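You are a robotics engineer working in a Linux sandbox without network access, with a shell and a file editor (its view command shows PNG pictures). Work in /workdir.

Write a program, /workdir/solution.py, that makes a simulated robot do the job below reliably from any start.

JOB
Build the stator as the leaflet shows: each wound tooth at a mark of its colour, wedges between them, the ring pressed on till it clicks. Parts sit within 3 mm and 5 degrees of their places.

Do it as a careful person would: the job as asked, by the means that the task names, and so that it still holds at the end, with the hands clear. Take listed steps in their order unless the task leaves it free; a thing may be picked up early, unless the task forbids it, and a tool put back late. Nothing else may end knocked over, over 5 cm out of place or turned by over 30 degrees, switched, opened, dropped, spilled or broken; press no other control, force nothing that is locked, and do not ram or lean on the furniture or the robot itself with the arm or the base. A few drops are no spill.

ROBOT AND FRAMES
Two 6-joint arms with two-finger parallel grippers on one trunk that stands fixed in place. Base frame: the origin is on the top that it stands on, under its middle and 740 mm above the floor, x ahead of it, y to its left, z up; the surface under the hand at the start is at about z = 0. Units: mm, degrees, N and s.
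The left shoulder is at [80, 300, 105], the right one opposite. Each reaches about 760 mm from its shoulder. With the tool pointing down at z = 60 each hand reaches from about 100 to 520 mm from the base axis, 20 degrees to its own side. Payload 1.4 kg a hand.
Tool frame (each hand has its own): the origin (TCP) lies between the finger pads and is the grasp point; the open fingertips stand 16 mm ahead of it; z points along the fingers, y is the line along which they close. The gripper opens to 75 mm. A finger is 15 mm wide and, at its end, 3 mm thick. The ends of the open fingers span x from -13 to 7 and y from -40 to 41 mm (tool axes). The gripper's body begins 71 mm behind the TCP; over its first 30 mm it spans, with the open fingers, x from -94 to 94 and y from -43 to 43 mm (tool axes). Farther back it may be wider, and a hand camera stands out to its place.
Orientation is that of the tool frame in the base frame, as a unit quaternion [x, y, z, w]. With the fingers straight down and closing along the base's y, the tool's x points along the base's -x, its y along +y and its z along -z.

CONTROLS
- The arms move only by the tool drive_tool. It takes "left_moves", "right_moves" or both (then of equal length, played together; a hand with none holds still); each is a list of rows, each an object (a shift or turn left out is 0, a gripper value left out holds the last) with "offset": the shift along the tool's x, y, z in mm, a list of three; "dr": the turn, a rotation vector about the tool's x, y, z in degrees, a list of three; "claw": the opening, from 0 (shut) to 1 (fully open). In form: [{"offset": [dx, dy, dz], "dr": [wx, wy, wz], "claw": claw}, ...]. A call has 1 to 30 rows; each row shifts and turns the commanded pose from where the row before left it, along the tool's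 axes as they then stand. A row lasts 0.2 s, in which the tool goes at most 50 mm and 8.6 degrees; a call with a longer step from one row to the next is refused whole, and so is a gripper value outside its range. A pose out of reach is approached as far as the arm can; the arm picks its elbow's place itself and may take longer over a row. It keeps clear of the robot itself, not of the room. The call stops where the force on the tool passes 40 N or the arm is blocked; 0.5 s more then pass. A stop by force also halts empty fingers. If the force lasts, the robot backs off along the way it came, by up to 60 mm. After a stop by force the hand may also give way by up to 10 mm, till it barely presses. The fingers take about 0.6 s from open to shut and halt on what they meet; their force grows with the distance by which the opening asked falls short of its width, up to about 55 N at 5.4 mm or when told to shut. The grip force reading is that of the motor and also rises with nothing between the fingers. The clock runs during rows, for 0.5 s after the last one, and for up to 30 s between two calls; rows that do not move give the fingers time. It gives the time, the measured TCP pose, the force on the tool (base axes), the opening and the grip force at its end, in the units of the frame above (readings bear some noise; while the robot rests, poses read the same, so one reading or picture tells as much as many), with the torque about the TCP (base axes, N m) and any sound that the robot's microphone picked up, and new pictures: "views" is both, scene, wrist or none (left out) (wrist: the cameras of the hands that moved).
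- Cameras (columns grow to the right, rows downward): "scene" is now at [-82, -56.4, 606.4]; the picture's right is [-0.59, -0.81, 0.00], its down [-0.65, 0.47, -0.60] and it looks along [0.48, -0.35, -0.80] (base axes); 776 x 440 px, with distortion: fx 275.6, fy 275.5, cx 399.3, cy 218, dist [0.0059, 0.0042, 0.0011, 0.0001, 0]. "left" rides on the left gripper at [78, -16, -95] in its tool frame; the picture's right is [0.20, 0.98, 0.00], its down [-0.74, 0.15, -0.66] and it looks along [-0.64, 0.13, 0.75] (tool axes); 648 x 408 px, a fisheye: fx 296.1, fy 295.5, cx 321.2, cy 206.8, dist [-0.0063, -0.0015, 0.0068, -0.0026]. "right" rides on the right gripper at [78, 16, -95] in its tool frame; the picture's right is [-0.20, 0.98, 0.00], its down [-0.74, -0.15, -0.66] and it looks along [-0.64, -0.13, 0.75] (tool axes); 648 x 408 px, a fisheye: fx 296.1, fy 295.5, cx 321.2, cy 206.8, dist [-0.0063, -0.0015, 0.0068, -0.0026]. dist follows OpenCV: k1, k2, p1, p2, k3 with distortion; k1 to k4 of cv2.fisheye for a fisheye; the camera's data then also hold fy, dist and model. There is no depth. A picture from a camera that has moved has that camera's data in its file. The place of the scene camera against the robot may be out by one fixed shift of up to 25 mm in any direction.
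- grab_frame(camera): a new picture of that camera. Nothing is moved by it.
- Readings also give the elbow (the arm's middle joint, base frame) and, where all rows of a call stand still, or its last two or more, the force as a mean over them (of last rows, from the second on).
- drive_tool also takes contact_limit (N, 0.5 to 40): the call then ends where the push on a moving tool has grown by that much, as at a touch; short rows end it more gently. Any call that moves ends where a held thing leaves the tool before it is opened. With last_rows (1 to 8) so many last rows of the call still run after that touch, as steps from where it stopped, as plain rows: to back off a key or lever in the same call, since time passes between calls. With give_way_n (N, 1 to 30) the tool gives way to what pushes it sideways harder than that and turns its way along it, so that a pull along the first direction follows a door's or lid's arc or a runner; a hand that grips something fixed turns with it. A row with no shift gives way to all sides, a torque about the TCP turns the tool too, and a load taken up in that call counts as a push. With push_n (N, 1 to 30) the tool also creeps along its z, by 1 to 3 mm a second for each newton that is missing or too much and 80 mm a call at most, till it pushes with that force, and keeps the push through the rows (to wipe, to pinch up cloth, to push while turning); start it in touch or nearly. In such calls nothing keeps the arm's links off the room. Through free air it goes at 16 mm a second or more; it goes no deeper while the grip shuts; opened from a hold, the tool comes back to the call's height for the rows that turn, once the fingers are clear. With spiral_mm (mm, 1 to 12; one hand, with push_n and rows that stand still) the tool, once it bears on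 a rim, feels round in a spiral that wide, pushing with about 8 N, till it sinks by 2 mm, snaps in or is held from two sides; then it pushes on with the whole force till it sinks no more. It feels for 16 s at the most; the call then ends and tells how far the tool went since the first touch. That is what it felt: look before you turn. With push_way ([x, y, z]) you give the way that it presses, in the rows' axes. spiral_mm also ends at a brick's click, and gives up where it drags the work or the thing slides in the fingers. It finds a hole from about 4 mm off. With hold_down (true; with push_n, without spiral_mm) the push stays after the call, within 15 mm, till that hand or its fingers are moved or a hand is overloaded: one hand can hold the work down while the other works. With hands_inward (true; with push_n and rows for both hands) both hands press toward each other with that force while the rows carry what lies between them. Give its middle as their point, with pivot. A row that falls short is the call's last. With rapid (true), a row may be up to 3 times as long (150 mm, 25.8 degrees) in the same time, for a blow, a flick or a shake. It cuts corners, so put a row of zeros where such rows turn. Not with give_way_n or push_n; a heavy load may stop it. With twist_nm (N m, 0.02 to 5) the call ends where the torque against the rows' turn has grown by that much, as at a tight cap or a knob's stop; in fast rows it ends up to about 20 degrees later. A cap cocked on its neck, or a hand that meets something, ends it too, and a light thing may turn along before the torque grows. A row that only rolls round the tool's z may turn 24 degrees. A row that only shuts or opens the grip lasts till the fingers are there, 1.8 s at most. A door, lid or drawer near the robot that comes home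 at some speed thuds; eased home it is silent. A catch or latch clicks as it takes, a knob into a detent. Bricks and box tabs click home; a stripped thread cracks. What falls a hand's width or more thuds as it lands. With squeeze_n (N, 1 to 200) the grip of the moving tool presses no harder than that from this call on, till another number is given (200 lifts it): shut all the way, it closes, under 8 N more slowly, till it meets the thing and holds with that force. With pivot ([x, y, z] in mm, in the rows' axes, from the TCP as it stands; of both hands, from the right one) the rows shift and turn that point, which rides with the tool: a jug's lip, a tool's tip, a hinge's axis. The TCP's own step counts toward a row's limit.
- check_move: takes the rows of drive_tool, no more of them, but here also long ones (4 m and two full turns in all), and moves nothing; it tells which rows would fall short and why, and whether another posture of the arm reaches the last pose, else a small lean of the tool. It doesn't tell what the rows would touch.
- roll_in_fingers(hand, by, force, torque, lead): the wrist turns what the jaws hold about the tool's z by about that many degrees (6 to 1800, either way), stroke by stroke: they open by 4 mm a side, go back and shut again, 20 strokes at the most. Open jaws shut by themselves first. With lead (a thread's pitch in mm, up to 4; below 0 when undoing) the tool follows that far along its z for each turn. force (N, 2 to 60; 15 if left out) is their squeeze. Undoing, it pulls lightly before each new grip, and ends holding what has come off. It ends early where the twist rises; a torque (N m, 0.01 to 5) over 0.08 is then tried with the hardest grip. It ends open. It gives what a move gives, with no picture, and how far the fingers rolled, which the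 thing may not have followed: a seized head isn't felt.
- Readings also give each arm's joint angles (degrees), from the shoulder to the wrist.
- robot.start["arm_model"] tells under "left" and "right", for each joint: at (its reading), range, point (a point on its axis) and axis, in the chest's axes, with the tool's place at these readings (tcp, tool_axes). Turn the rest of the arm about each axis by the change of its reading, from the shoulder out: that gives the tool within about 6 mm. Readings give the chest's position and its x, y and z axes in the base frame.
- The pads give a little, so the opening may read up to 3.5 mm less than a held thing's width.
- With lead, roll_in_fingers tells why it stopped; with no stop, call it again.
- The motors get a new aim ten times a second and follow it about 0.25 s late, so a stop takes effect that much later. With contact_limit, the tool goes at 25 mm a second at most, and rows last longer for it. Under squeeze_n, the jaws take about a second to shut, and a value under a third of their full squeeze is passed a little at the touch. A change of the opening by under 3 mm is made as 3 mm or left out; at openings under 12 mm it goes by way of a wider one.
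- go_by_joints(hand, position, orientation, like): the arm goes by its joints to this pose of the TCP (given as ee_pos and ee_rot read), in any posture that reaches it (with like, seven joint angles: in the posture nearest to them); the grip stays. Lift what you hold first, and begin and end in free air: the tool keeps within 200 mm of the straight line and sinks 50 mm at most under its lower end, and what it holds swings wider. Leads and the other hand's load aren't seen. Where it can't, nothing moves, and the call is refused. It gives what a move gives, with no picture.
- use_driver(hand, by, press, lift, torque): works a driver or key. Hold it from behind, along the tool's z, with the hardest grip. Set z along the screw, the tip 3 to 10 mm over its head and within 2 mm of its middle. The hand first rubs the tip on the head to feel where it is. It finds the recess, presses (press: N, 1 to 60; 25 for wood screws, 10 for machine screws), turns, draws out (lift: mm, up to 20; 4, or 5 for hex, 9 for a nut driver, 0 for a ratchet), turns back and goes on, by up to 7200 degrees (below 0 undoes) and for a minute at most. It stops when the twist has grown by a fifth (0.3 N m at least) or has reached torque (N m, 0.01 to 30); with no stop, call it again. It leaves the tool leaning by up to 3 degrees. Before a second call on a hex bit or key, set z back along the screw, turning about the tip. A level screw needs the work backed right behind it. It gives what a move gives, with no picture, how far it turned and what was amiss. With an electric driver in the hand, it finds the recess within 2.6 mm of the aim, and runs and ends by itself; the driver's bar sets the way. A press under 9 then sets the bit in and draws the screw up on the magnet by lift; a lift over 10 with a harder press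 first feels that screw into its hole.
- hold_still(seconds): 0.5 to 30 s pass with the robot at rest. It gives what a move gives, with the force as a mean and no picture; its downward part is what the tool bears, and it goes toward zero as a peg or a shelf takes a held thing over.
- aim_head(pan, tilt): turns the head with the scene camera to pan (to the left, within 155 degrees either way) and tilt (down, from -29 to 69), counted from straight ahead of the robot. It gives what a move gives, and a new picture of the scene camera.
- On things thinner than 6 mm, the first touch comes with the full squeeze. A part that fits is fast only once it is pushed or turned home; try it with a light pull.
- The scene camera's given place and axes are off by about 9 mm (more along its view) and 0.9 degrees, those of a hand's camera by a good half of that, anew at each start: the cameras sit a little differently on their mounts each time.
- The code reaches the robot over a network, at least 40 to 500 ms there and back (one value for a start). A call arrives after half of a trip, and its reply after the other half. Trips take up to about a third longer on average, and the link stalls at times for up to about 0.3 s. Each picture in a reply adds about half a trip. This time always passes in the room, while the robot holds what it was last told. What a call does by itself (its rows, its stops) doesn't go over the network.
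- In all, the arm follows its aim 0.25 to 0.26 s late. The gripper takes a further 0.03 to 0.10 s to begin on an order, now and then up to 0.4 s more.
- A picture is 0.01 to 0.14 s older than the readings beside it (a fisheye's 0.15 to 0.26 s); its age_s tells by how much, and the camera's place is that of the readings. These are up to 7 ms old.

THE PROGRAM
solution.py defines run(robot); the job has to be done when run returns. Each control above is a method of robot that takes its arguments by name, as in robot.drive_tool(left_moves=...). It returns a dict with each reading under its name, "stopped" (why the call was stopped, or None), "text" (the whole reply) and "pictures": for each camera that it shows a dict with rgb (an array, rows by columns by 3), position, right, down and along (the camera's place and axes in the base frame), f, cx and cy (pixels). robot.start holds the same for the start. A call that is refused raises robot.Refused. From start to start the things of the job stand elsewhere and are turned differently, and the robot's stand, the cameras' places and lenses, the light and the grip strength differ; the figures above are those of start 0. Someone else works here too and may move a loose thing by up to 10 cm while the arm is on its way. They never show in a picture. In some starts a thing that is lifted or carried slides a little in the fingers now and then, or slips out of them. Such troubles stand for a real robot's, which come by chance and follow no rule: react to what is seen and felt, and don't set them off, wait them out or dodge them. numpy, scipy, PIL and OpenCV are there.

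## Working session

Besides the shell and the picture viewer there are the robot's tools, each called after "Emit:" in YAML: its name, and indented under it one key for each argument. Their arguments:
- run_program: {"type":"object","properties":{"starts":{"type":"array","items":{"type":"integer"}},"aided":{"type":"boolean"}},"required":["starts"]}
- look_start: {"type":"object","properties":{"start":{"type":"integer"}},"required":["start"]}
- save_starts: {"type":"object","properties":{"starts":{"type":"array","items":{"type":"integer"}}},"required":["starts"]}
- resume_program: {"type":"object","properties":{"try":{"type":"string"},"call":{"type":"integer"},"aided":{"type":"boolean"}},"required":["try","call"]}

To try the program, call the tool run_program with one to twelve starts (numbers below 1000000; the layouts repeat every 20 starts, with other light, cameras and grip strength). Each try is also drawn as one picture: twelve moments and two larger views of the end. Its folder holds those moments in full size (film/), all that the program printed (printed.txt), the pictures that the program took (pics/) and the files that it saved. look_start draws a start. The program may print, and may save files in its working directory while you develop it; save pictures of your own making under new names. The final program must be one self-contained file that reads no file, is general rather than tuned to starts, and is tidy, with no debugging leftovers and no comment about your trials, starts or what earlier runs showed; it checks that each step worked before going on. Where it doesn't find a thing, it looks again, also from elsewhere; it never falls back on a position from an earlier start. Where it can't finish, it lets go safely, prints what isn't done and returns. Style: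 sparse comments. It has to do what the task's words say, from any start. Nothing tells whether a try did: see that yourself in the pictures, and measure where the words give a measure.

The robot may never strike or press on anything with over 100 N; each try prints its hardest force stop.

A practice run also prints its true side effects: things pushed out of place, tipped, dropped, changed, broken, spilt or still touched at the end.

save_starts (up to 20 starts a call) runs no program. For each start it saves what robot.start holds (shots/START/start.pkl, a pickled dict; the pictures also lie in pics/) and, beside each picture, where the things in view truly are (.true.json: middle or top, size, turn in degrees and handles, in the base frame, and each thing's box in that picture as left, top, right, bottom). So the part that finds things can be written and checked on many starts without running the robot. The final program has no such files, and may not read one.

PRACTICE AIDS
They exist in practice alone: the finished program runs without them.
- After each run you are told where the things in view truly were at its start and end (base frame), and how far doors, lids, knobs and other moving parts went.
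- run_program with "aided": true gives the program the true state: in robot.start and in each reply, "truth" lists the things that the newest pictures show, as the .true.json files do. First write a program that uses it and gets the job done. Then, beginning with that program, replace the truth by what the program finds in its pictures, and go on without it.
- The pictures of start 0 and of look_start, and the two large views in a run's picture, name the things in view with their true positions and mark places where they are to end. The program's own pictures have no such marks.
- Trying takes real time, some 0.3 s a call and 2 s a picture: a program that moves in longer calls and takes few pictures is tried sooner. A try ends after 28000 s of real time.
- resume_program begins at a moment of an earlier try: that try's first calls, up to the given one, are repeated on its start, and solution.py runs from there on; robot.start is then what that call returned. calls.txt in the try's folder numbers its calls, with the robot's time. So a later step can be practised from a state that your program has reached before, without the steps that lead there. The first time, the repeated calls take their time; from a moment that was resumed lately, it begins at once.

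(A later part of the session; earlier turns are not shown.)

```bash
cd /workdir; ls; wc -l src/*
```

```text
a.png
dev
pics
runs
shots
solution.py
src
start0
  118 src/a_geom.py
  167 src/b_shapes.py
  168 src/c_vision.py
  352 src/d_arm.py
  162 src/e_find.py
  141 src/f_plan.py
  756 src/g_job.py
 1864 total
```

```bash
cd /workdir; cat src/g_job.py
```

```text
# ---------------------------------------------------------------- the job

PATIENCE = 16  # tries without progress


def empty(seats):
    return [seat for seat in seats if not seat.filled]


class Job:
    def __init__(self, robot):
        self.robot, self.arms = robot, [Arm(robot, 'left'), Arm(robot, 'right')]
        self.frame, self.prepared = None, False
        self.mat = self.free = self.lost = None
        self.rack = self.heading = self.leaflet = None
        self.votes = 0  # the evidence that the thick edges in the rack point along its heading
        self.loose, self.pockets, self.setbacks, self.unreviewed = [], list(POCKETS), [], []
        self.presses = itertools.count()
        self.steps = [[Seat(kind, turn('z', 40 * k) @ shift(58.2, 0, 8)) for k in range(first, 9, 3)]
                      for first, kind in enumerate(TEETH)]
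        self.steps.append([Seat(WEDGES, turn('z', 20 + 40 * k) @ shift(57.2, 0, 8)) for k in range(9)])
        self.steps.append([Seat(RINGS, shift(z=55.5))])

    # ------------------------------------------------------------ what is where

    @property
    def housing(self):
        return self.frame.housing()

    @property
    def clicked(self):
        return self.steps[-1][0].filled and any('snap' in arm.heard for arm in self.arms)

    def stator(self, housing=None, skip=None):
        housing = self.housing if housing is None else housing
        return [(seat.kind.shape, housing @ seat.pose) for step in self.steps for seat in step
                if seat.filled and seat is not skip]

    def fixed(self):
        return [(HOUSING, self.housing)] + self.stator()

    def bodies(self, skip=None):
        aids = [(shape, M) for shape, M in ((RACK, self.rack), (LEAFLET, self.leaflet)) if M is not None]
        return self.fixed() + aids + [(part.kind.shape, part.pose) for part in self.loose if part is not skip]

    def place_rack(self, M):
        if M is not None:
            self.loose += [Part(WEDGES, None, pocket) for pocket in self.pockets]
            self.move_rack(M if self.heading is None or M[:3, 0] @ self.heading > 0 else M @ turn('z', 180))

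    def move_rack(self, M):
        self.rack, self.heading = M, M[:3, 0]
        for part in self.loose:
            if part.pocket is not None:
                part.pose = M @ part.pocket @ turn('z', 180 * (self.votes < 0))

    def scene(self):
        picture = self.robot.grab_frame(camera='scene')['pictures']['scene']
        return View(picture, camera_pose(picture))

    def prepare(self):
        for arm in self.arms:
            learnt = arm.learn_mount()
            arm.park()
            if not (learnt or arm.learn_mount()):
                raise Trouble(f'the {arm.hand} hand does not see its fingers')
        for pan in (0, 40, -40, None):
            fit = find_housing(self.scene())
            if fit.score > 0.3:
                break
            if pan is None:
                raise Trouble('the housing is not in sight')
            self.robot.aim_head(pan=pan, tilt=55)
        self.frame = Frame(self.arms, fit.pose)
        for arm in sorted(self.arms, key=lambda arm: np.linalg.norm(arm.base - fit.pose[:3, 3])):
            self.acquaint(self.use(arm))
        self.prepared = True

    def viewpoint(self, arm, point, roll=0, distance=130):
        """A pose from which the hand's camera sees a point."""
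        point = np.array(point, float)
        for back in range(distance, 500, 30):
            M = shift(*point) @ turn('z', bearing(point - arm.base) + roll) @ DOWN @ shift(z=-back)
            M = arm.leaning(M, 60, point)
            if M is not None and M[2, 3] > CLEAR + 35 and not crowding(arm, M):
                return M
        raise Trouble('a place is out of sight')

    def acquaint(self, arm):
        """Learns an arm's joint offsets from how it sees the housing."""
        seen = 0
        for roll in (-70, 0, 70):
            arm.travel(self.viewpoint(arm, apply(self.housing, (0, 0, 40)), roll, 150), 75)
            view = arm.look()
            fit = find_housing(view, self.stator())
            if fit.score > 0.4:
                self.frame.learn(arm, view, fit)
                seen += 1
        if not seen:
            raise Trouble(f'the {arm.hand} hand does not see the housing')

    def use(self, arm):
        for other in self.arms:
            if other is not arm:
                other.park()
        return arm

    def parts(self, kind):
        return [part for part in self.loose if part.kind is kind]

    def failures(self, part):
        """The picks that came to nothing at a part's place; None stands for a try that did not get that far."""
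        return [pick for spot, pick in self.setbacks if np.linalg.norm(part.middle - spot) < 25]

    def missing(self):
        """The kinds of which fewer parts are known than are needed."""
        return [step[0].kind for step in self.steps if len(empty(step)) > len(self.parts(step[0].kind))]

    def notice(self, view, kinds, region):
        """Takes over the loose parts that a picture shows in a region of the ground."""
        region, others = region & self.mat & ~disc(self.housing[:2, 3], 95), self.fixed()
        if WEDGES in kinds and self.rack is None and self.pockets:
            self.place_rack(find_rack(view, self.pockets, region, others))
        racked = [part for part in self.loose if part.pocket is not None]
        if self.rack is not None:
            others += [(RACK, self.rack)] + [(WEDGE, part.pose) for part in racked]
        for part in find_loose(view, [kind for kind in kinds if kind is not WEDGES or WEDGES in self.missing()], region, others):
            self.loose = [other for other in self.loose if other in racked or not part.overlaps(other)] + [part]

    def survey(self, kind):
        """Finds the loose parts anew, at least one of the given kind."""
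        for arm in self.arms:
            arm.park()
        view = self.scene()
        fit = find_housing(view, self.stator())
        if fit.score > 0.25:
            view.camera = shift(*self.housing[:3, 3] - fit.pose[:3, 3]) @ view.camera
        self.mat, self.free = find_mat(view), view.overhead(GROUND, 0, view.maps[MAT]) > 0.3
        self.leaflet = self.arms[0].leaflet = self.arms[1].leaflet = find_leaflet(view, self.mat)
        self.loose, self.rack = [], None if self.pockets else self.rack
        self.notice(view, self.missing(), self.mat)
        note('survey', self, view)
        self.search(kind)

    def search(self, kind):
        """Looks over the mat with the hands' cameras."""
        teeth = [part.middle for part in self.loose if part.kind in TEETH]
        hint = self.lost if self.lost is not None else np.mean(teeth + [self.housing[:3, 3]], 0)
        lookouts = [(arm.base + apply(turn('z', yaw + roll / 4.5), (300, 0, 0)), arm, np.r_[yaw, LOOKOUT, roll])
                    for arm in self.arms for yaw in (-55, -18, 18, 55) for roll in (-90, 90)]
        for spot, arm, q in sorted(lookouts, key=lambda each: np.linalg.norm(each[0] - hint)):
            if all(len(self.failures(part)) > 2 for part in self.parts(kind)) and self.mat[disc(spot, 120)].any():
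                self.use(arm).withdraw(q)
                view = arm.look()
                self.notice(view, self.missing(), disc(view.camera[:2, 3], 450))
                note('search', self, view)

    def inspect(self, arm, part):
        """Brings the poses of a part and of its neighbours up to date from the hand's camera."""
        view, spot = arm.look(), part.middle
        if part.pocket is not None:
            return self.inspect_rack(view, part)
        worth, M = locate(view, part.kind, spot, 35, self.bodies(part))
        note('inspect', view, part, worth, M)
        self.loose.remove(part)
        self.notice(view, {part.kind, *[step[0].kind for step in self.steps[:3] if empty(step)]}, disc(spot, 140))
        if worth < (0.25 if M is None or abs(M[2, 2]) > 0.9 else 0.15):
            found = [other for other in self.parts(part.kind) if other.pocket is None and np.linalg.norm(other.middle - spot) < 140]
            if not found:
                raise Trouble(f'the {part.kind.name} is not where it was')
            M = min(found, key=lambda other: np.linalg.norm(other.middle - spot)).pose
        part.pose = M
        self.loose = [other for other in self.loose if other.pocket is not None or not part.overlaps(other)] + [part]

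    def inspect_rack(self, view, part):
        shapes, others = [rack_shape(self.pockets, yaw) for yaw in (0, 180)], self.fixed()
        guess = match(view, shapes[0], [self.rack @ turn('z', yaw) for yaw in (0, -6, 6)], 40, others)[0][1]
        fits = [Fit([(view, shape)], guess, (10, 10, 4, 1, 1, 5), others) for shape in shapes]
        if max(fit.score for fit in fits) < 0.35:
            raise Trouble('the rack is not where it was')
        self.votes += fits[0].score - fits[1].score
        self.move_rack(fits[int(self.votes < 0)].pose)
        fit = Fit([(view, WEDGE)], part.pose, (2, 2, 1, 1, 1, 3), self.bodies(part), (5, 3, 2))
        note('rack', view, part, fit, fits, shapes[int(self.votes < 0)], self)
        part.pose = fit.pose

    # ------------------------------------------------------------ choosing

    def direct(self, part, seats):
        """For each seat, the cost of bringing the part there with one plain pick."""
        costs = np.full(len(seats), 40.0)
        for pick, (k, seat) in itertools.product(picks(self.arms, part, self.bodies(part), True), enumerate(seats)):
            if pick.cost < costs[k]:
                cost = pick.cost + pick.arm.parked + placing(pick.arm, part.kind, pick.hold, self.housing @ seat.pose)[0]
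                costs[k] = min(costs[k], cost)
        return costs

    def choose(self, seats):
        """The next part and its seat, such that the other parts find seats too."""
        parts = self.parts(seats[0].kind)
        if not parts:
            raise Trouble(f'no {seats[0].kind.name} in sight')
        costs = np.array([self.direct(part, seats) + 25 * len(self.failures(part)) for part in parts])
        i, j = min(zip(*linear_sum_assignment(costs)), key=lambda pair: costs[pair])
        return parts[i], seats[j]

    def spots(self, part):
        """Free places on the mat to put a part down, those between the arms first."""
        gap = cv2.distanceTransform(np.uint8(cv2.medianBlur(np.uint8(self.free), 5)), cv2.DIST_L2, 5) * CELL
        circles = [(post, 130) for post in POSTS]
        for shape, M in self.bodies(part):
            circles += ([(apply(M, (40, y, 0)), 130) for y in range(-200, 201, 100)] if shape is LEAFLET
                        else [(apply(M, shape.middle), 0.8 * shape.radius)])
        for middle, radius in circles:
            gap = np.minimum(gap, np.linalg.norm(GROUND - middle[:2], axis=2) - radius)
        reach = np.array([np.linalg.norm(GROUND - arm.base[:2], axis=2) for arm in self.arms])
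        merit = np.minimum(gap, 90) - np.maximum(reach.max(0) - 420, 0) / 10 + 100
        merit *= (gap > 0.8 * part.kind.shape.radius + 10) & (reach.min(0) < 430) & (GROUND[..., 0] > 100)
        return list(itertools.islice(peaks(merit, 1, 60), 14))

    def stands(self, part, arm, hold):
        """Poses on the mat in which the arm can leave a part, each with its cost and the hold to go by."""
        obstacles, posts = self.bodies(part), [POLE, arm.base[:2] * (1, -1)]
        rests = [np.eye(4)] if abs(hold[2, 2]) > 0.4 else part.kind.rests
        for spot, rest, twin, yaw in itertools.product(self.spots(part), rests, part.kind.twins[:2], range(0, 360, 30)):
            there = shift(*spot) @ turn('z', yaw) @ rest
            tool = there @ inv(hold @ twin)
            q = arm.solve(tool) if tool[2, 2] < (-0.4 if tilt(rest) < 1 else -0.7) else None
            if q is None or crowding(arm, tool) or distance_matrix(bulk(arm.hand, q)[5:, :2], posts).min() < 130:
                continue
            points = apply(tool, hand_points(55))
            if points[:, 2].min() > -1 and room(points, obstacles) > 8 and arm_clear(arm, q, obstacles):
                yield strain(q), there, hold @ twin

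    def stopovers(self, part, arm, hold, seats):
        """The stands, ranked by how well the part can be taken from there for one of the seats."""
        found = []
        for cost, there, hold in itertools.islice(self.stands(part, arm, hold), 60):
            found.append((cost + (self.direct(Part(part.kind, there), seats).min() if seats else 0), there, hold))
            if sum(each[0] < 5 for each in found) > 3:
                break
        return sorted(found, key=lambda each: each[0])

    def plan(self, part, seat, seats, last):
        """A pick, like the last one if that will do, and the seat it leads to; None if it leads to the table."""
        rounds = [(self.arms, margin) for margin in (14, 7, 0)]
        for arms, margin in rounds if last is None else [([last.arm], 14), *rounds]:
            found = self.cheapest(part, seat, seats, last, arms, margin)
            if found:
                return found
        raise Trouble(f'no way to bring a {part.kind.name} to its place')

    def cheapest(self, part, seat, seats, last, arms, margin):
        relay, failed = RELAY * (2 if part.kind is WEDGES else 1), self.failures(part)
        queue = [(pick.cost + 12 * sum(pick.like(other, 25) for other in failed)
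                  + (pick.arm.parked if last is None else 15 * (not pick.like(last)) + 10 * (pick.arm is not last.arm)),
                  k, pick, None, None) for k, pick in enumerate(picks(arms, part, self.bodies(part)))]
        heapq.heapify(queue)
        while queue:
            total, k, pick, cost, goal = heapq.heappop(queue)
            if cost is None:
                costs = [placing(pick.arm, part.kind, pick.hold, self.housing @ each.pose)[0] + 8 * (each is not seat)
                         if pick.final else np.inf for each in seats]
                detour = relay * (1 if abs(pick.hold[2, 2]) > 0.4 else 2)
                heapq.heappush(queue, (total + min(*costs, detour), k, pick, min(costs), seats[np.argmin(costs)]))
            elif self.feasible(part, pick, min(4, margin) if pick.like(last) else margin):
                if cost > relay and any(each[0] + relay < cost for each in self.stopovers(part, pick.arm, pick.hold, seats)):
                    return pick, None
                if cost < np.inf:
                    return pick, goal
        return None

    def feasible(self, part, pick, margin):
        """Whether the arm reaches all the way and keeps a margin from the robot's own body."""
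        arm = pick.arm
        away = np.r_[min((pick.tool[:2, 3] - spot for spot in POSTS), key=np.linalg.norm), 0]
        cramped = np.linalg.norm(away) < 150 and part.pocket is None
        try:
            ready = self.ready(pick)
            pick.way_out = way_out(pick, part, unit(away) * cramped, self.bodies(part))
            path = arm.line(ready, pick.tool) + pick.way_out
< truncated lines 284-440 >
...e > fit.score - 0.2 else fit
        note('confirm', view, housing, fits, fit, seat, self)
        if fit.score < 0.3:
            return place, None, False
        return place, inv(place @ seat.pose) @ fit.pose, seat.kind is not WEDGES or np.linalg.inv(fit.information)[0, 0] < 0.3

    def examine_closely(self, arm, seat, housing):
        crown = apply(housing @ seat.pose, seat.kind.crown)
        broadside = (bearing(crown - housing[:3, 3]) - bearing(crown - arm.base)) % 180 - 90
        arm.travel(self.viewpoint(arm, crown, broadside, 50), 60)
        return self.examine(arm, seat)

    def confirm(self, arm, seat):
        """Sees that a part has gone home, and pushes it down if it has not."""
        for _ in range(4):
            housing, error, sure = self.examine(arm, seat)
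            if not sure:
                housing, error, _ = self.examine_closely(arm, seat, housing)
            if error is None:
                seat.filled = False
                raise Trouble(f'the {seat.kind.name} is not in its place')
            height = apply(error, seat.kind.crown)[2] - seat.kind.crown[2]
            if height < 2.5:
                return housing, error
            self.push_down(arm, housing @ seat.pose @ error, seat.kind.crown, height)
        raise Trouble(f'the {seat.kind.name} does not go home')

    def push_down(self, arm, M, crown, height):
        spot = shift(*apply(M, crown)) @ turn('z', bearing(M[:, 0]))
        ways = fingering(arm, [spot @ turn('z', yaw) for yaw in range(0, 360, 45)])
        if not ways:
            raise Trouble('a part is out of reach')
        tool = ways[0][1]
        arm.grip(0)
        arm.slide(shift(z=max(0, spot[2, 3] + 12 - arm.lowest(arm.pose)[2])) @ arm.pose, pivot=TIP)
        arm.slide(shift(z=20) @ tool, pivot=TIP)
        arm.slide(shift(z=5) @ tool, 10, TIP)
        arm.settle(shift(z=5) @ tool, TIP, 1.5)
        home = arm.joints(shift(z=-height) @ tool)
        for force in (0, 10, 0):
            press([arm], [home], force)
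            note('pushed', height, (apply(tool, TIP) - apply(arm.pose, TIP)), arm.reply[arm.hand + '_ft_force'])
        arm.rise()
        arm.grip(50)

    def find_ring(self, arm):
        """The housing's pose as the arm sees it, and the ring's pose on it."""
        view, seat = arm.look(), self.steps[-1][0]
        housing = Fit([(view, HOUSING)], self.housing, (5, 5, 5, 0.7, 0.7, 0.7), self.stator())
        place = housing.pose if housing.score > 0.4 else self.housing
        others = [(HOUSING, place)] + self.stator(place, seat)
        ring = Fit([(view, RING)], place @ seat.pose, (4, 4, 3, 2, 2, 0.1), others)
        note('ring', view, housing, ring, seat, self)
        return place, ring.pose if ring.score > 0.3 else None

    def press_ring(self):
        """Presses with both hands at opposite points, since one alone only tips the ring."""
        for arm in self.arms:
            arm.park()
        ring, postures = self.housing @ self.steps[-1][0].pose, []
        choices = stances(self.arms, ring)
        if not choices:
            raise Trouble('the ring is out of reach')
        for arm, tool in zip(self.arms, choices[next(self.presses) % len(choices)]):
            arm.travel(shift(z=20) @ tool, 40)
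            place, seen = self.find_ring(arm)
            seen = place @ self.steps[-1][0].pose if seen is None else seen
            tool = shift(*apply(seen @ inv(ring) @ tool, TIP) - apply(tool, TIP)) @ tool
            arm.grip(0)
            arm.slide(shift(z=6) @ tool, 10, TIP)
            arm.settle(shift(z=5) @ tool, TIP, 1.5)
            postures.append(arm.joints(tool))
            note('stance', arm.hand, tilt(arm.pose @ DOWN), arm.q, apply(inv(seen) @ arm.pose, TIP))
        for force in (1, 4, 8, 12, 16, 20):
            reply = press(self.arms, postures, force)
            note('press', force, *[np.r_[apply(arm.pose, TIP) - apply(arm.pose_at(q), TIP), reply[arm.hand + '_ft_force']] for arm, q in zip(self.arms, postures)], reply.get('heard'))
            if self.clicked or reply['stopped']:
                break
        if not reply['stopped']:
            press(self.arms, postures, 0)
        for arm in self.arms:
            arm.rise()
        for arm in self.arms[::-1]:
            arm.park()

    def put_down(self, arm, seats=()):
        """Leaves the held part on the mat, best where it can be taken for one of the seats."""
        part = arm.held
        for _, there, arm.hold in self.stopovers(part, arm, arm.hold, seats):
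            tool = there @ inv(arm.hold)
            above = arm.leaning(shift(z=40) @ tool)
            if above is not None and arm.possible(arm.route(above) + [arm.joints(tool)]):
                break
        else:
            raise Trouble(f'there is no room to put the {part.kind.name} down')
        note('stand', there[:2, 3], tilt(there), tilt(tool @ DOWN))
        arm.travel(above)
        self.measure(arm, arm.look())
        tool = there @ inv(arm.hold)
        arm.slide(shift(z=max(-6, 2 - apply(tool, PALM)[:, 2].min())) @ tool, 6)
        part.pose, part.pocket = there, None
        self.loose.append(part)
        self.release(arm, 16)

    def let_go(self, arm):
        """Leaves what a hand holds on the mat."""
        try:
            arm.rise()
            self.put_down(arm)
        except Trouble as trouble:
            note('trouble', trouble, self)
            for spot in self.spots(arm.held) if arm.held else ():
                middle = apply(arm.pose @ arm.hold, arm.held.kind.shape.middle)
                tool = shift(*spot - middle[:2], 5 - arm.lowest(arm.pose)[2]) @ arm.pose
                if arm.solve(tool) is not None and arm.move(arm.route(tool)):
                    break
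        finally:
            if arm.held:
                self.release(arm, 16)

    def shove(self, part):
        """Pushes a part that cannot be gripped into the open, with the shut fingers."""
        arm, start, _ = self.sweep(part, self.arms)
        self.use(arm).travel(arm.pose_at(arm.climb(start)[-1]), 60)
        self.inspect(arm, part)
        arm, start, end = self.sweep(part, [arm])
        arm.travel(arm.pose_at(arm.climb(start)[-1]), 0)
        arm.slide(shift(z=30) @ start, 15, TIP)
        arm.settle(shift(z=30) @ start, TIP, 2)
        arm.slide(start, 8, TIP)
        note('shove', start[:3, 3], end[:3, 3], apply(arm.pose, TIP) - apply(start, TIP), arm.reply[arm.hand + '_ft_force'])
        arm.slide(end, 8, TIP)
        note('shove', apply(arm.pose, TIP) - apply(end, TIP), arm.reply[arm.hand + '_ft_force'])
        arm.slide(shift(*(start - end)[:3, 3] / 5) @ end, 8, TIP)
        arm.rise()
        self.loose = []

    def sweep(self, part, arms):
        """An arm, and the poses between which its fingertips push a part clear."""
        obstacles, corners, found = self.bodies(part) + FEET, apply(part.pose, part.kind.shape.corners), []
        least = min(0, room(corners, obstacles))  # the part itself shows how far the obstacles are misplaced
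        for heading, arm in itertools.product(range(0, 360, 30), arms):
            frame = shift(*part.middle[:2], min(14, part.middle[2])) @ turn('z', heading)
            way = frame[:3, 0] * 70
            merit = (sum(room(corners + way * share, obstacles, 40) for share in (0.2, 0.5, 0.8))
                     + min(distance_matrix([(part.middle + way)[:2]], POSTS).min(), 200) + min(part.middle[0] + way[0], 120)) / 3
            behind = frame @ shift(apply(inv(frame), corners)[:, 0].min() - 14)
            frames = [behind @ turn('x', side) @ turn('y', lean) @ turn('z', yaw)
                      for side in (0, 22, -22, 40, -40) for lean in (0, -20) for yaw in (90, -90)]
            for cost, tool in fingering(arm, frames):
                points = apply(tool, hand_points(0))
                gap = min(room(points + way * share, obstacles) for share in (0, 0.5, 1))
                if gap > least + 3 and room(points, [(part.kind.shape, part.pose)]) > 3:
                    found.append((cost / 2 + crowding(arm, tool) - min(gap, 8) - merit, arm, tool, shift(*way) @ tool))
        for _, arm, start, end in sorted(found, key=lambda each: each[0]):
            path = [arm.solve(start), arm.solve(end)]
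            if (all(q is not None and arm_clear(arm, q, self.bodies(part)) for q in path)
                    and self.use(arm).possible(arm.route(start) + path + arm.climb(end))):
                return arm, start, end
        raise Trouble(f'the {part.kind.name} is out of reach')

    def advance(self):
        """Moves one part on: into its seat, or to where it can be taken better."""
        seats = next(filter(None, map(empty, self.steps)))
        if seats[0].kind is RINGS:
            self.review()
        if not self.parts(seats[0].kind):
            self.survey(seats[0].kind)
        part, seat = self.choose(seats)
        hemmed = len(self.failures(part)) % 3 == 2 and part.pocket is None and part.kind is not RINGS
        self.setbacks.append((part.middle, None))
        if hemmed:
            return self.shove(part)
        arm, seat = self.take(part, seat, seats)
        self.setbacks.pop()
        return self.put_down(arm, seats) if seat is None else self.insert(arm, seat)

    def persist(self, action, progress, goal):
        """Repeats an action until the progress reaches the goal, starting afresh after any trouble."""
        best, idle, reason = progress(), 0, 'there is no progress'
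        while progress() < goal:
            if idle == PATIENCE:
                raise Trouble(reason)
            try:
                action()
            except Trouble as trouble:
                note('trouble', trouble, self)
                reason = str(trouble)
                self.lost = next((arm.pose[:3, 3] for arm in self.arms if not arm.parked), None)
                for arm in self.arms:
                    if arm.held:
                        with contextlib.suppress(Trouble):
                            self.let_go(arm)
                self.loose = []
            best, idle = max(best, progress()), 0 if progress() > best else idle + 1

    def build(self):
        self.persist(self.prepare, lambda: self.prepared, True)
        seats = list(itertools.chain(*self.steps))
        self.persist(self.advance, lambda: sum(seat.filled for seat in seats), len(seats))
        self.persist(self.press_ring, lambda: self.clicked, True)

    def undone(self):
        wanting = [f'{len(empty(step))} x {step[0].kind.name} to set' for step in self.steps if empty(step)]
        return ', '.join(wanting + ['the ring to press home'])


class Entry:
    """Brings a held part into its seat. Heights are those of the part's nose."""

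    def __init__(self, job, arm, seat):
        self.job, self.arm, self.seat, self.kind, self.housing = job, arm, seat, seat.kind, job.housing
        self.top, self.bottom = CLEAR - 4 + self.kind.nose[2], apply(seat.pose, self.kind.nose)[2]
        self.aside, self.outside = 0, 16  # how far to the side it aims, and how far out a wedge is lowered

    def sight(self):
        self.housing = self.job.sight(self.arm)

    def aim(self, height, outward=0.0):
        goal = self.housing @ self.seat.pose @ shift(outward, self.aside, height - self.bottom)
        return self.arm.pose_at(self.arm.joints(goal @ inv(self.arm.hold), apply(goal, self.kind.nose)))

    def slide(self, height, outward, speed):
        self.arm.slide(self.aim(height, outward), speed, apply(self.arm.hold, self.kind.nose))

    def settle(self, height, outward, within, up=3.0):
        return self.arm.settle(self.aim(height, outward), apply(self.arm.hold, self.kind.nose), within, up)

    def depth(self):
        note('down', self)
        return self.kind.mouth - apply(inv(self.housing) @ self.arm.pose @ self.arm.hold, self.kind.nose)[2]

    def deepest(self):
        """How low the nose can go before the fingers meet the stator."""
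        fingers = apply(inv(self.arm.hold), finger_points(self.arm.span))[:, 2].min()
        return max(self.kind.mouth + 2 + self.kind.nose[2] - fingers, self.bottom)

    def engaged(self):
        """Whether the dovetail is so deep in its slot that the tooth may be let go."""
        nose = apply(inv(self.housing @ self.seat.pose) @ self.arm.pose @ self.arm.hold, self.kind.nose)
        return self.depth() > 9 and np.hypot(*(nose - self.kind.nose)[:2]) < 5

    def feel(self):
        self.arm.drive(still(3), push_n=8, spiral_mm=4, push_way=(-self.arm.pose[2, :3]).tolist())
        self.arm.lag = np.zeros(6)

    def tooth(self):
        self.settle(self.top - 6, -1.5, 1.5, 5)
        self.slide(RIM + 8, 0.5, 15)
        if not self.settle(RIM + 7, 0.5, 1.5):
            return False
        self.sight()
        self.settle(RIM + 7, 0, 0.8, 4)
        self.slide(self.deepest(), 0, 6)
        if not self.engaged():
            self.feel()
        return self.engaged()

    def wedge(self):
        """The thin edge is lowered outside the teeth and slid in between them, which parts them."""
        self.slide(84, self.outside, 15)
        self.settle(83, self.outside, 1.5)
        self.sight()
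        self.settle(83, self.outside, 1.2, 4)
        self.slide(66.5, self.outside, 8)
        if not self.settle(66.5, self.outside, 3, 1.5) and self.depth() < 3:
            return False
        self.slide(66.5, -1, 6)
        if self.depth() < 3 and self.arm.bears():
            return False
        self.slide(54, 0, 6)
        if self.depth() < 17:
            return False
        self.slide(self.deepest(), 0, 10)
        return self.depth() > 17

    def recentre(self, outward):
        """Takes a standing wedge by its top and moves it to the middle of its slot."""
        arm, low = self.arm, self.deepest()
        arm.travel(self.aim(low + 18, outward), arm.span + 12)
        self.settle(low + 14, outward, 1.5)
        self.slide(low, outward, 6)
        self.settle(low - 0.5, outward, 2, 1.2)
        arm.grip(0)
        note('regrip', arm.width, self.depth())
        gripped = inv(self.housing @ self.seat.pose) @ arm.pose @ arm.hold
        height, goal = self.bottom + gripped[2, 3], gripped[0, 3] - 0.8 * outward
        self.slide(height + 3, goal, 6)
        self.settle(height + 2, goal, 0.7, 1.5)
        note('regrip', arm.width, self.depth())
        self.job.release(arm, 9)

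    def ring(self):
        self.settle(self.top - 5, 0, 1.0)
        self.sight()
        self.slide(71, 0, 10)
        self.sight()
        if not self.settle(69, 0, 0.8):
            return False
        self.slide(56, 0, 6)
        if self.depth() < 2:
            self.feel()
        return self.depth() > 2


def run(robot):
    job = Job(robot)
    try:
        job.build()
    except Trouble as trouble:
        print(f'Not done: {job.undone()}; {trouble}.')
    note('end', job)
    for arm in job.arms:
        try:
            arm.park()
        except Trouble as trouble:
            print(f'Not done: {trouble}.')
```

```bash
cd /workdir; sed -n 280,445p src/g_job.py
```

```text
        try:
            ready = self.ready(pick)
            pick.way_out = way_out(pick, part, unit(away) * cramped, self.bodies(part))
            path = arm.line(ready, pick.tool) + pick.way_out
            arm.route(ready)
        except Trouble:
            return False
        if not all(arm_clear(arm, q, self.bodies(part)) for q in path):
            return False
        if distance_matrix([ready[:2, 3], pick.tool[:2, 3]], POSTS).min() > 250:
            return True
        self.use(arm)
        nearer = [inverse(arm.hand, shift(*-unit(away) * margin) @ arm.pose_at(q)) for q in path]
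        return arm.possible(arm.route(ready) + path + list(np.clip(nearer, LOWEST, HIGHEST - 2)))

    # ------------------------------------------------------------ handling

    @staticmethod
    def ready(pick):
        back = (CLEAR - 5 - apply(pick.tool, (0, 0, 16))[2]) / -pick.tool[2, 2]
        return pick.arm.pose_at(pick.arm.joints(pick.tool @ shift(z=-back), apply(pick.tool, (0, 0, 16 - back))))

    def approach(self, part, pick):
        """Sets the open fingers round a part."""
        arm, tool, top = pick.arm, pick.tool, apply(part.pose, part.kind.shape.corners)[:, 2].max()
        over = tool @ shift(z=tool[2, 3] - top - 24)
        over = arm.pose_at(arm.joints(over, apply(over, TIP)))
        arm.slide(over, opening=pick.opening)
        low = top - part.middle[2] < 28
        if low:  # it was last seen from far above
            view, shape, others = arm.look(), part.kind.shape, self.bodies(part)
            share, guess = match(view, shape, [part.pose], 15, others)[0]
            fit = Fit([(view, shape)], guess, resting(part.kind, guess), others, (12, 8, 5, 3, 2))
            note('closer', view, part, fit, share)
            if share < 0.1 and fit.score < 0.3:
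                raise Trouble(f'the {part.kind.name} is no longer there')
            if fit.score > 0.4:
                miss = shift(*(apply(fit.pose @ inv(part.pose) @ tool, TIP) - apply(tool, TIP))[:2])
                over, tool = miss @ over, miss @ tool
        arm.settle(over, TIP, 2.0, 5)
        if part.kind is RINGS:  # held too deep, a fingertip would rest on the housing
            tool = shift(z=arm.feel_table(tool)) @ tool
        arm.slide(tool, 8 if low else 15)
        if not arm.settle(tool, (0, 0, 10), 2.0, 2.5) and arm.pose[2, 3] > tool[2, 3] + 4:
            raise Trouble(f'a finger has landed on the {part.kind.name}')

    def take(self, part, seat, seats):
        pick = None
        for looks in range(6):
            pick, goal = self.plan(part, seat, seats, pick)
            arm, ready = pick.arm, self.ready(pick)
            note('plan', part, pick, goal, self)
            if looks and np.linalg.norm(arm.pose[:3, 3] - ready[:3, 3]) < 8 + 4 * looks and twist(arm.pose, ready) < 12:
                break
            self.use(arm).travel(ready, pick.opening)
            self.inspect(arm, part)
        else:
            raise Trouble(f'the {part.kind.name} cannot be made out')
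        self.setbacks[-1] = part.middle, pick
        self.approach(part, pick)
        arm.grip(0)
        note('grip', arm, pick)
        if abs(arm.width - pick.width) > 5:
            arm.grip(pick.opening)
            raise Trouble(f'the {part.kind.name} was not gripped')
        self.loose.remove(part)
        self.pockets = [each.pocket for each in self.loose if each.pocket is not None] if part.pocket is not None else self.pockets
        arm.held, arm.hold, arm.span = part, pick.hold, arm.width
        arm.move(pick.way_out)
        arm.rise()
        return arm, goal

    def measure(self, arm, view):
        """Finds out how the part lies in the fingers."""
        sights, others = [(view, arm.held.kind.shape)], self.fixed()
        fit = Fit(sights, arm.pose @ arm.hold, (3, 3, 4, 3, 3, 3), others)
        if arm.held.kind is WEDGES:
            other = Fit(sights, arm.pose @ arm.hold @ turn('z', 180), (3, 3, 4, 3, 3, 3), others)
            note('ways', fit.score, other.score)
            fit = other if other.score > fit.score + 0.1 else fit
        if fit.score < (0.4 if arm.held.kind is RINGS else 0.55):
            slides = [shift(x, 0, z + 10) @ turn('y', angle) @ shift(z=-10)
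                      for x, z, angle in itertools.product((0, -6, 6), (0, 6, 12), (0, -12, 12))]
            fit = max([fit] + [Fit(sights, arm.pose @ slide @ arm.hold, (3, 3, 4, 6, 6, 6), others, (6, 3, 2))
                               for slide in slides], key=lambda each: each.count)
        note('held', view, arm, fit, self)
        if fit.score > 0.3:
            arm.hold = inv(arm.pose) @ fit.pose
        return fit.score > 0.3

    def sight(self, arm):
        """Measures the held part and the housing in one picture; returns the housing's pose as the arm sees it."""
        view = arm.look()
        if not self.measure(arm, view):
            raise Trouble(f'the {arm.held.kind.name} cannot be made out in the fingers')
        others = self.stator() + [(arm.held.kind.shape, arm.pose @ arm.hold)]
        fit = Fit([(view, HOUSING)], self.housing, (5, 5, 5, 0.7, 0.7, 0.7), others)
        note('sight', view, arm, fit, self)
        return fit.pose if fit.score > 0.4 else self.housing

    def insert(self, arm, seat):
        arm.hold = placing(arm, seat.kind, arm.hold, self.housing @ seat.pose)[1]
        entry = Entry(self, arm, seat)
        for each in self.arms:
            each.heard = ''
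        arm.travel(entry.aim(entry.top))
        for entry.aside, entry.outside in ((0, 16), (0, 16), (0, 23), (1.2, 16), (-1.2, 23), (-2.2, 16), (2.2, 23)):
            entry.sight()
            if {WEDGES: entry.wedge, RINGS: entry.ring}.get(seat.kind, entry.tooth)():
                break
            entry.slide(entry.top, 0, 15)
        else:
            raise Trouble(f'the {seat.kind.name} does not go in')
        self.release(arm, 6 if seat.kind is RINGS else 9)
        seat.filled, seat.fitter = True, (arm, arm.hold, arm.span)
        if seat.kind is WEDGES:
            self.unreviewed.append(seat)
            self.centre(seat)
        elif seat.kind is not RINGS:
            self.confirm(arm, seat)

    def centre(self, seat):
        """Sees that a wedge, which has play, stands in the middle of its slot."""
        arm, arm.hold, arm.span = seat.fitter
        entry = Entry(self, arm, seat)
        for _ in range(4):
            entry.housing, error = self.confirm(arm, seat)
            outward = apply(error, WEDGE.middle)[0]
            if abs(outward) < 1.4:
                return
            entry.recentre(outward)

    def review(self):
        """Goes over the wedges again, since each one that goes in shifts the teeth that hold the others."""
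        self.unreviewed.sort(key=lambda seat: seat.fitter[0].parked, reverse=True)
        while self.unreviewed:
            seat = self.unreviewed.pop()
            _, error, _ = self.examine_closely(self.use(seat.fitter[0]), seat, self.housing)
            if error is not None and np.linalg.norm(apply(error, WEDGE.middle) - WEDGE.middle) > 1.8:
                self.centre(seat)

    def release(self, arm, wider):
        arm.held = None
        arm.grip(arm.width + wider)
        arm.slide(arm.pose @ shift(z=-25), pivot=TIP)
        arm.rise()

    def examine(self, arm, seat):
        """The housing's pose as the arm sees it, the pose of the seat's part against its place, and whether that is sure."""
        view = arm.look()
        housing = Fit([(view, HOUSING)], self.housing, (5, 5, 5, 0.7, 0.7, 0.7), self.stator())
        if housing.score > 0.5:
            self.frame.learn(arm, view, housing)
        place = housing.pose if housing.score > 0.4 else self.housing
        others = [(HOUSING, place)] + self.stator(place, seat)
        fits = [Fit([(view, seat.kind.shape)], place @ shift(z=up) @ seat.pose, (1.5, 1.5, 5, 1.5, 1.5, 3), others, (5, 3, 2))
                for up in range(0, 57, 8)]
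        fit = max(fits, key=lambda each: each.score)
        if seat.kind is WEDGES:
            standing = Fit([(view, WEDGE)], place @ seat.pose, (4, 1.5, 0.3, 0.3, 0.3, 3), others, (5, 3, 2))
            fit = standing if standing.score > fit.score - 0.2 else fit
        note('confirm', view, housing, fits, fit, seat, self)
        if fit.score < 0.3:
            return place, None, False
        return place, inv(place @ seat.pose) @ fit.pose, seat.kind is not WEDGES or np.linalg.inv(fit.information)[0, 0] < 0.3
```

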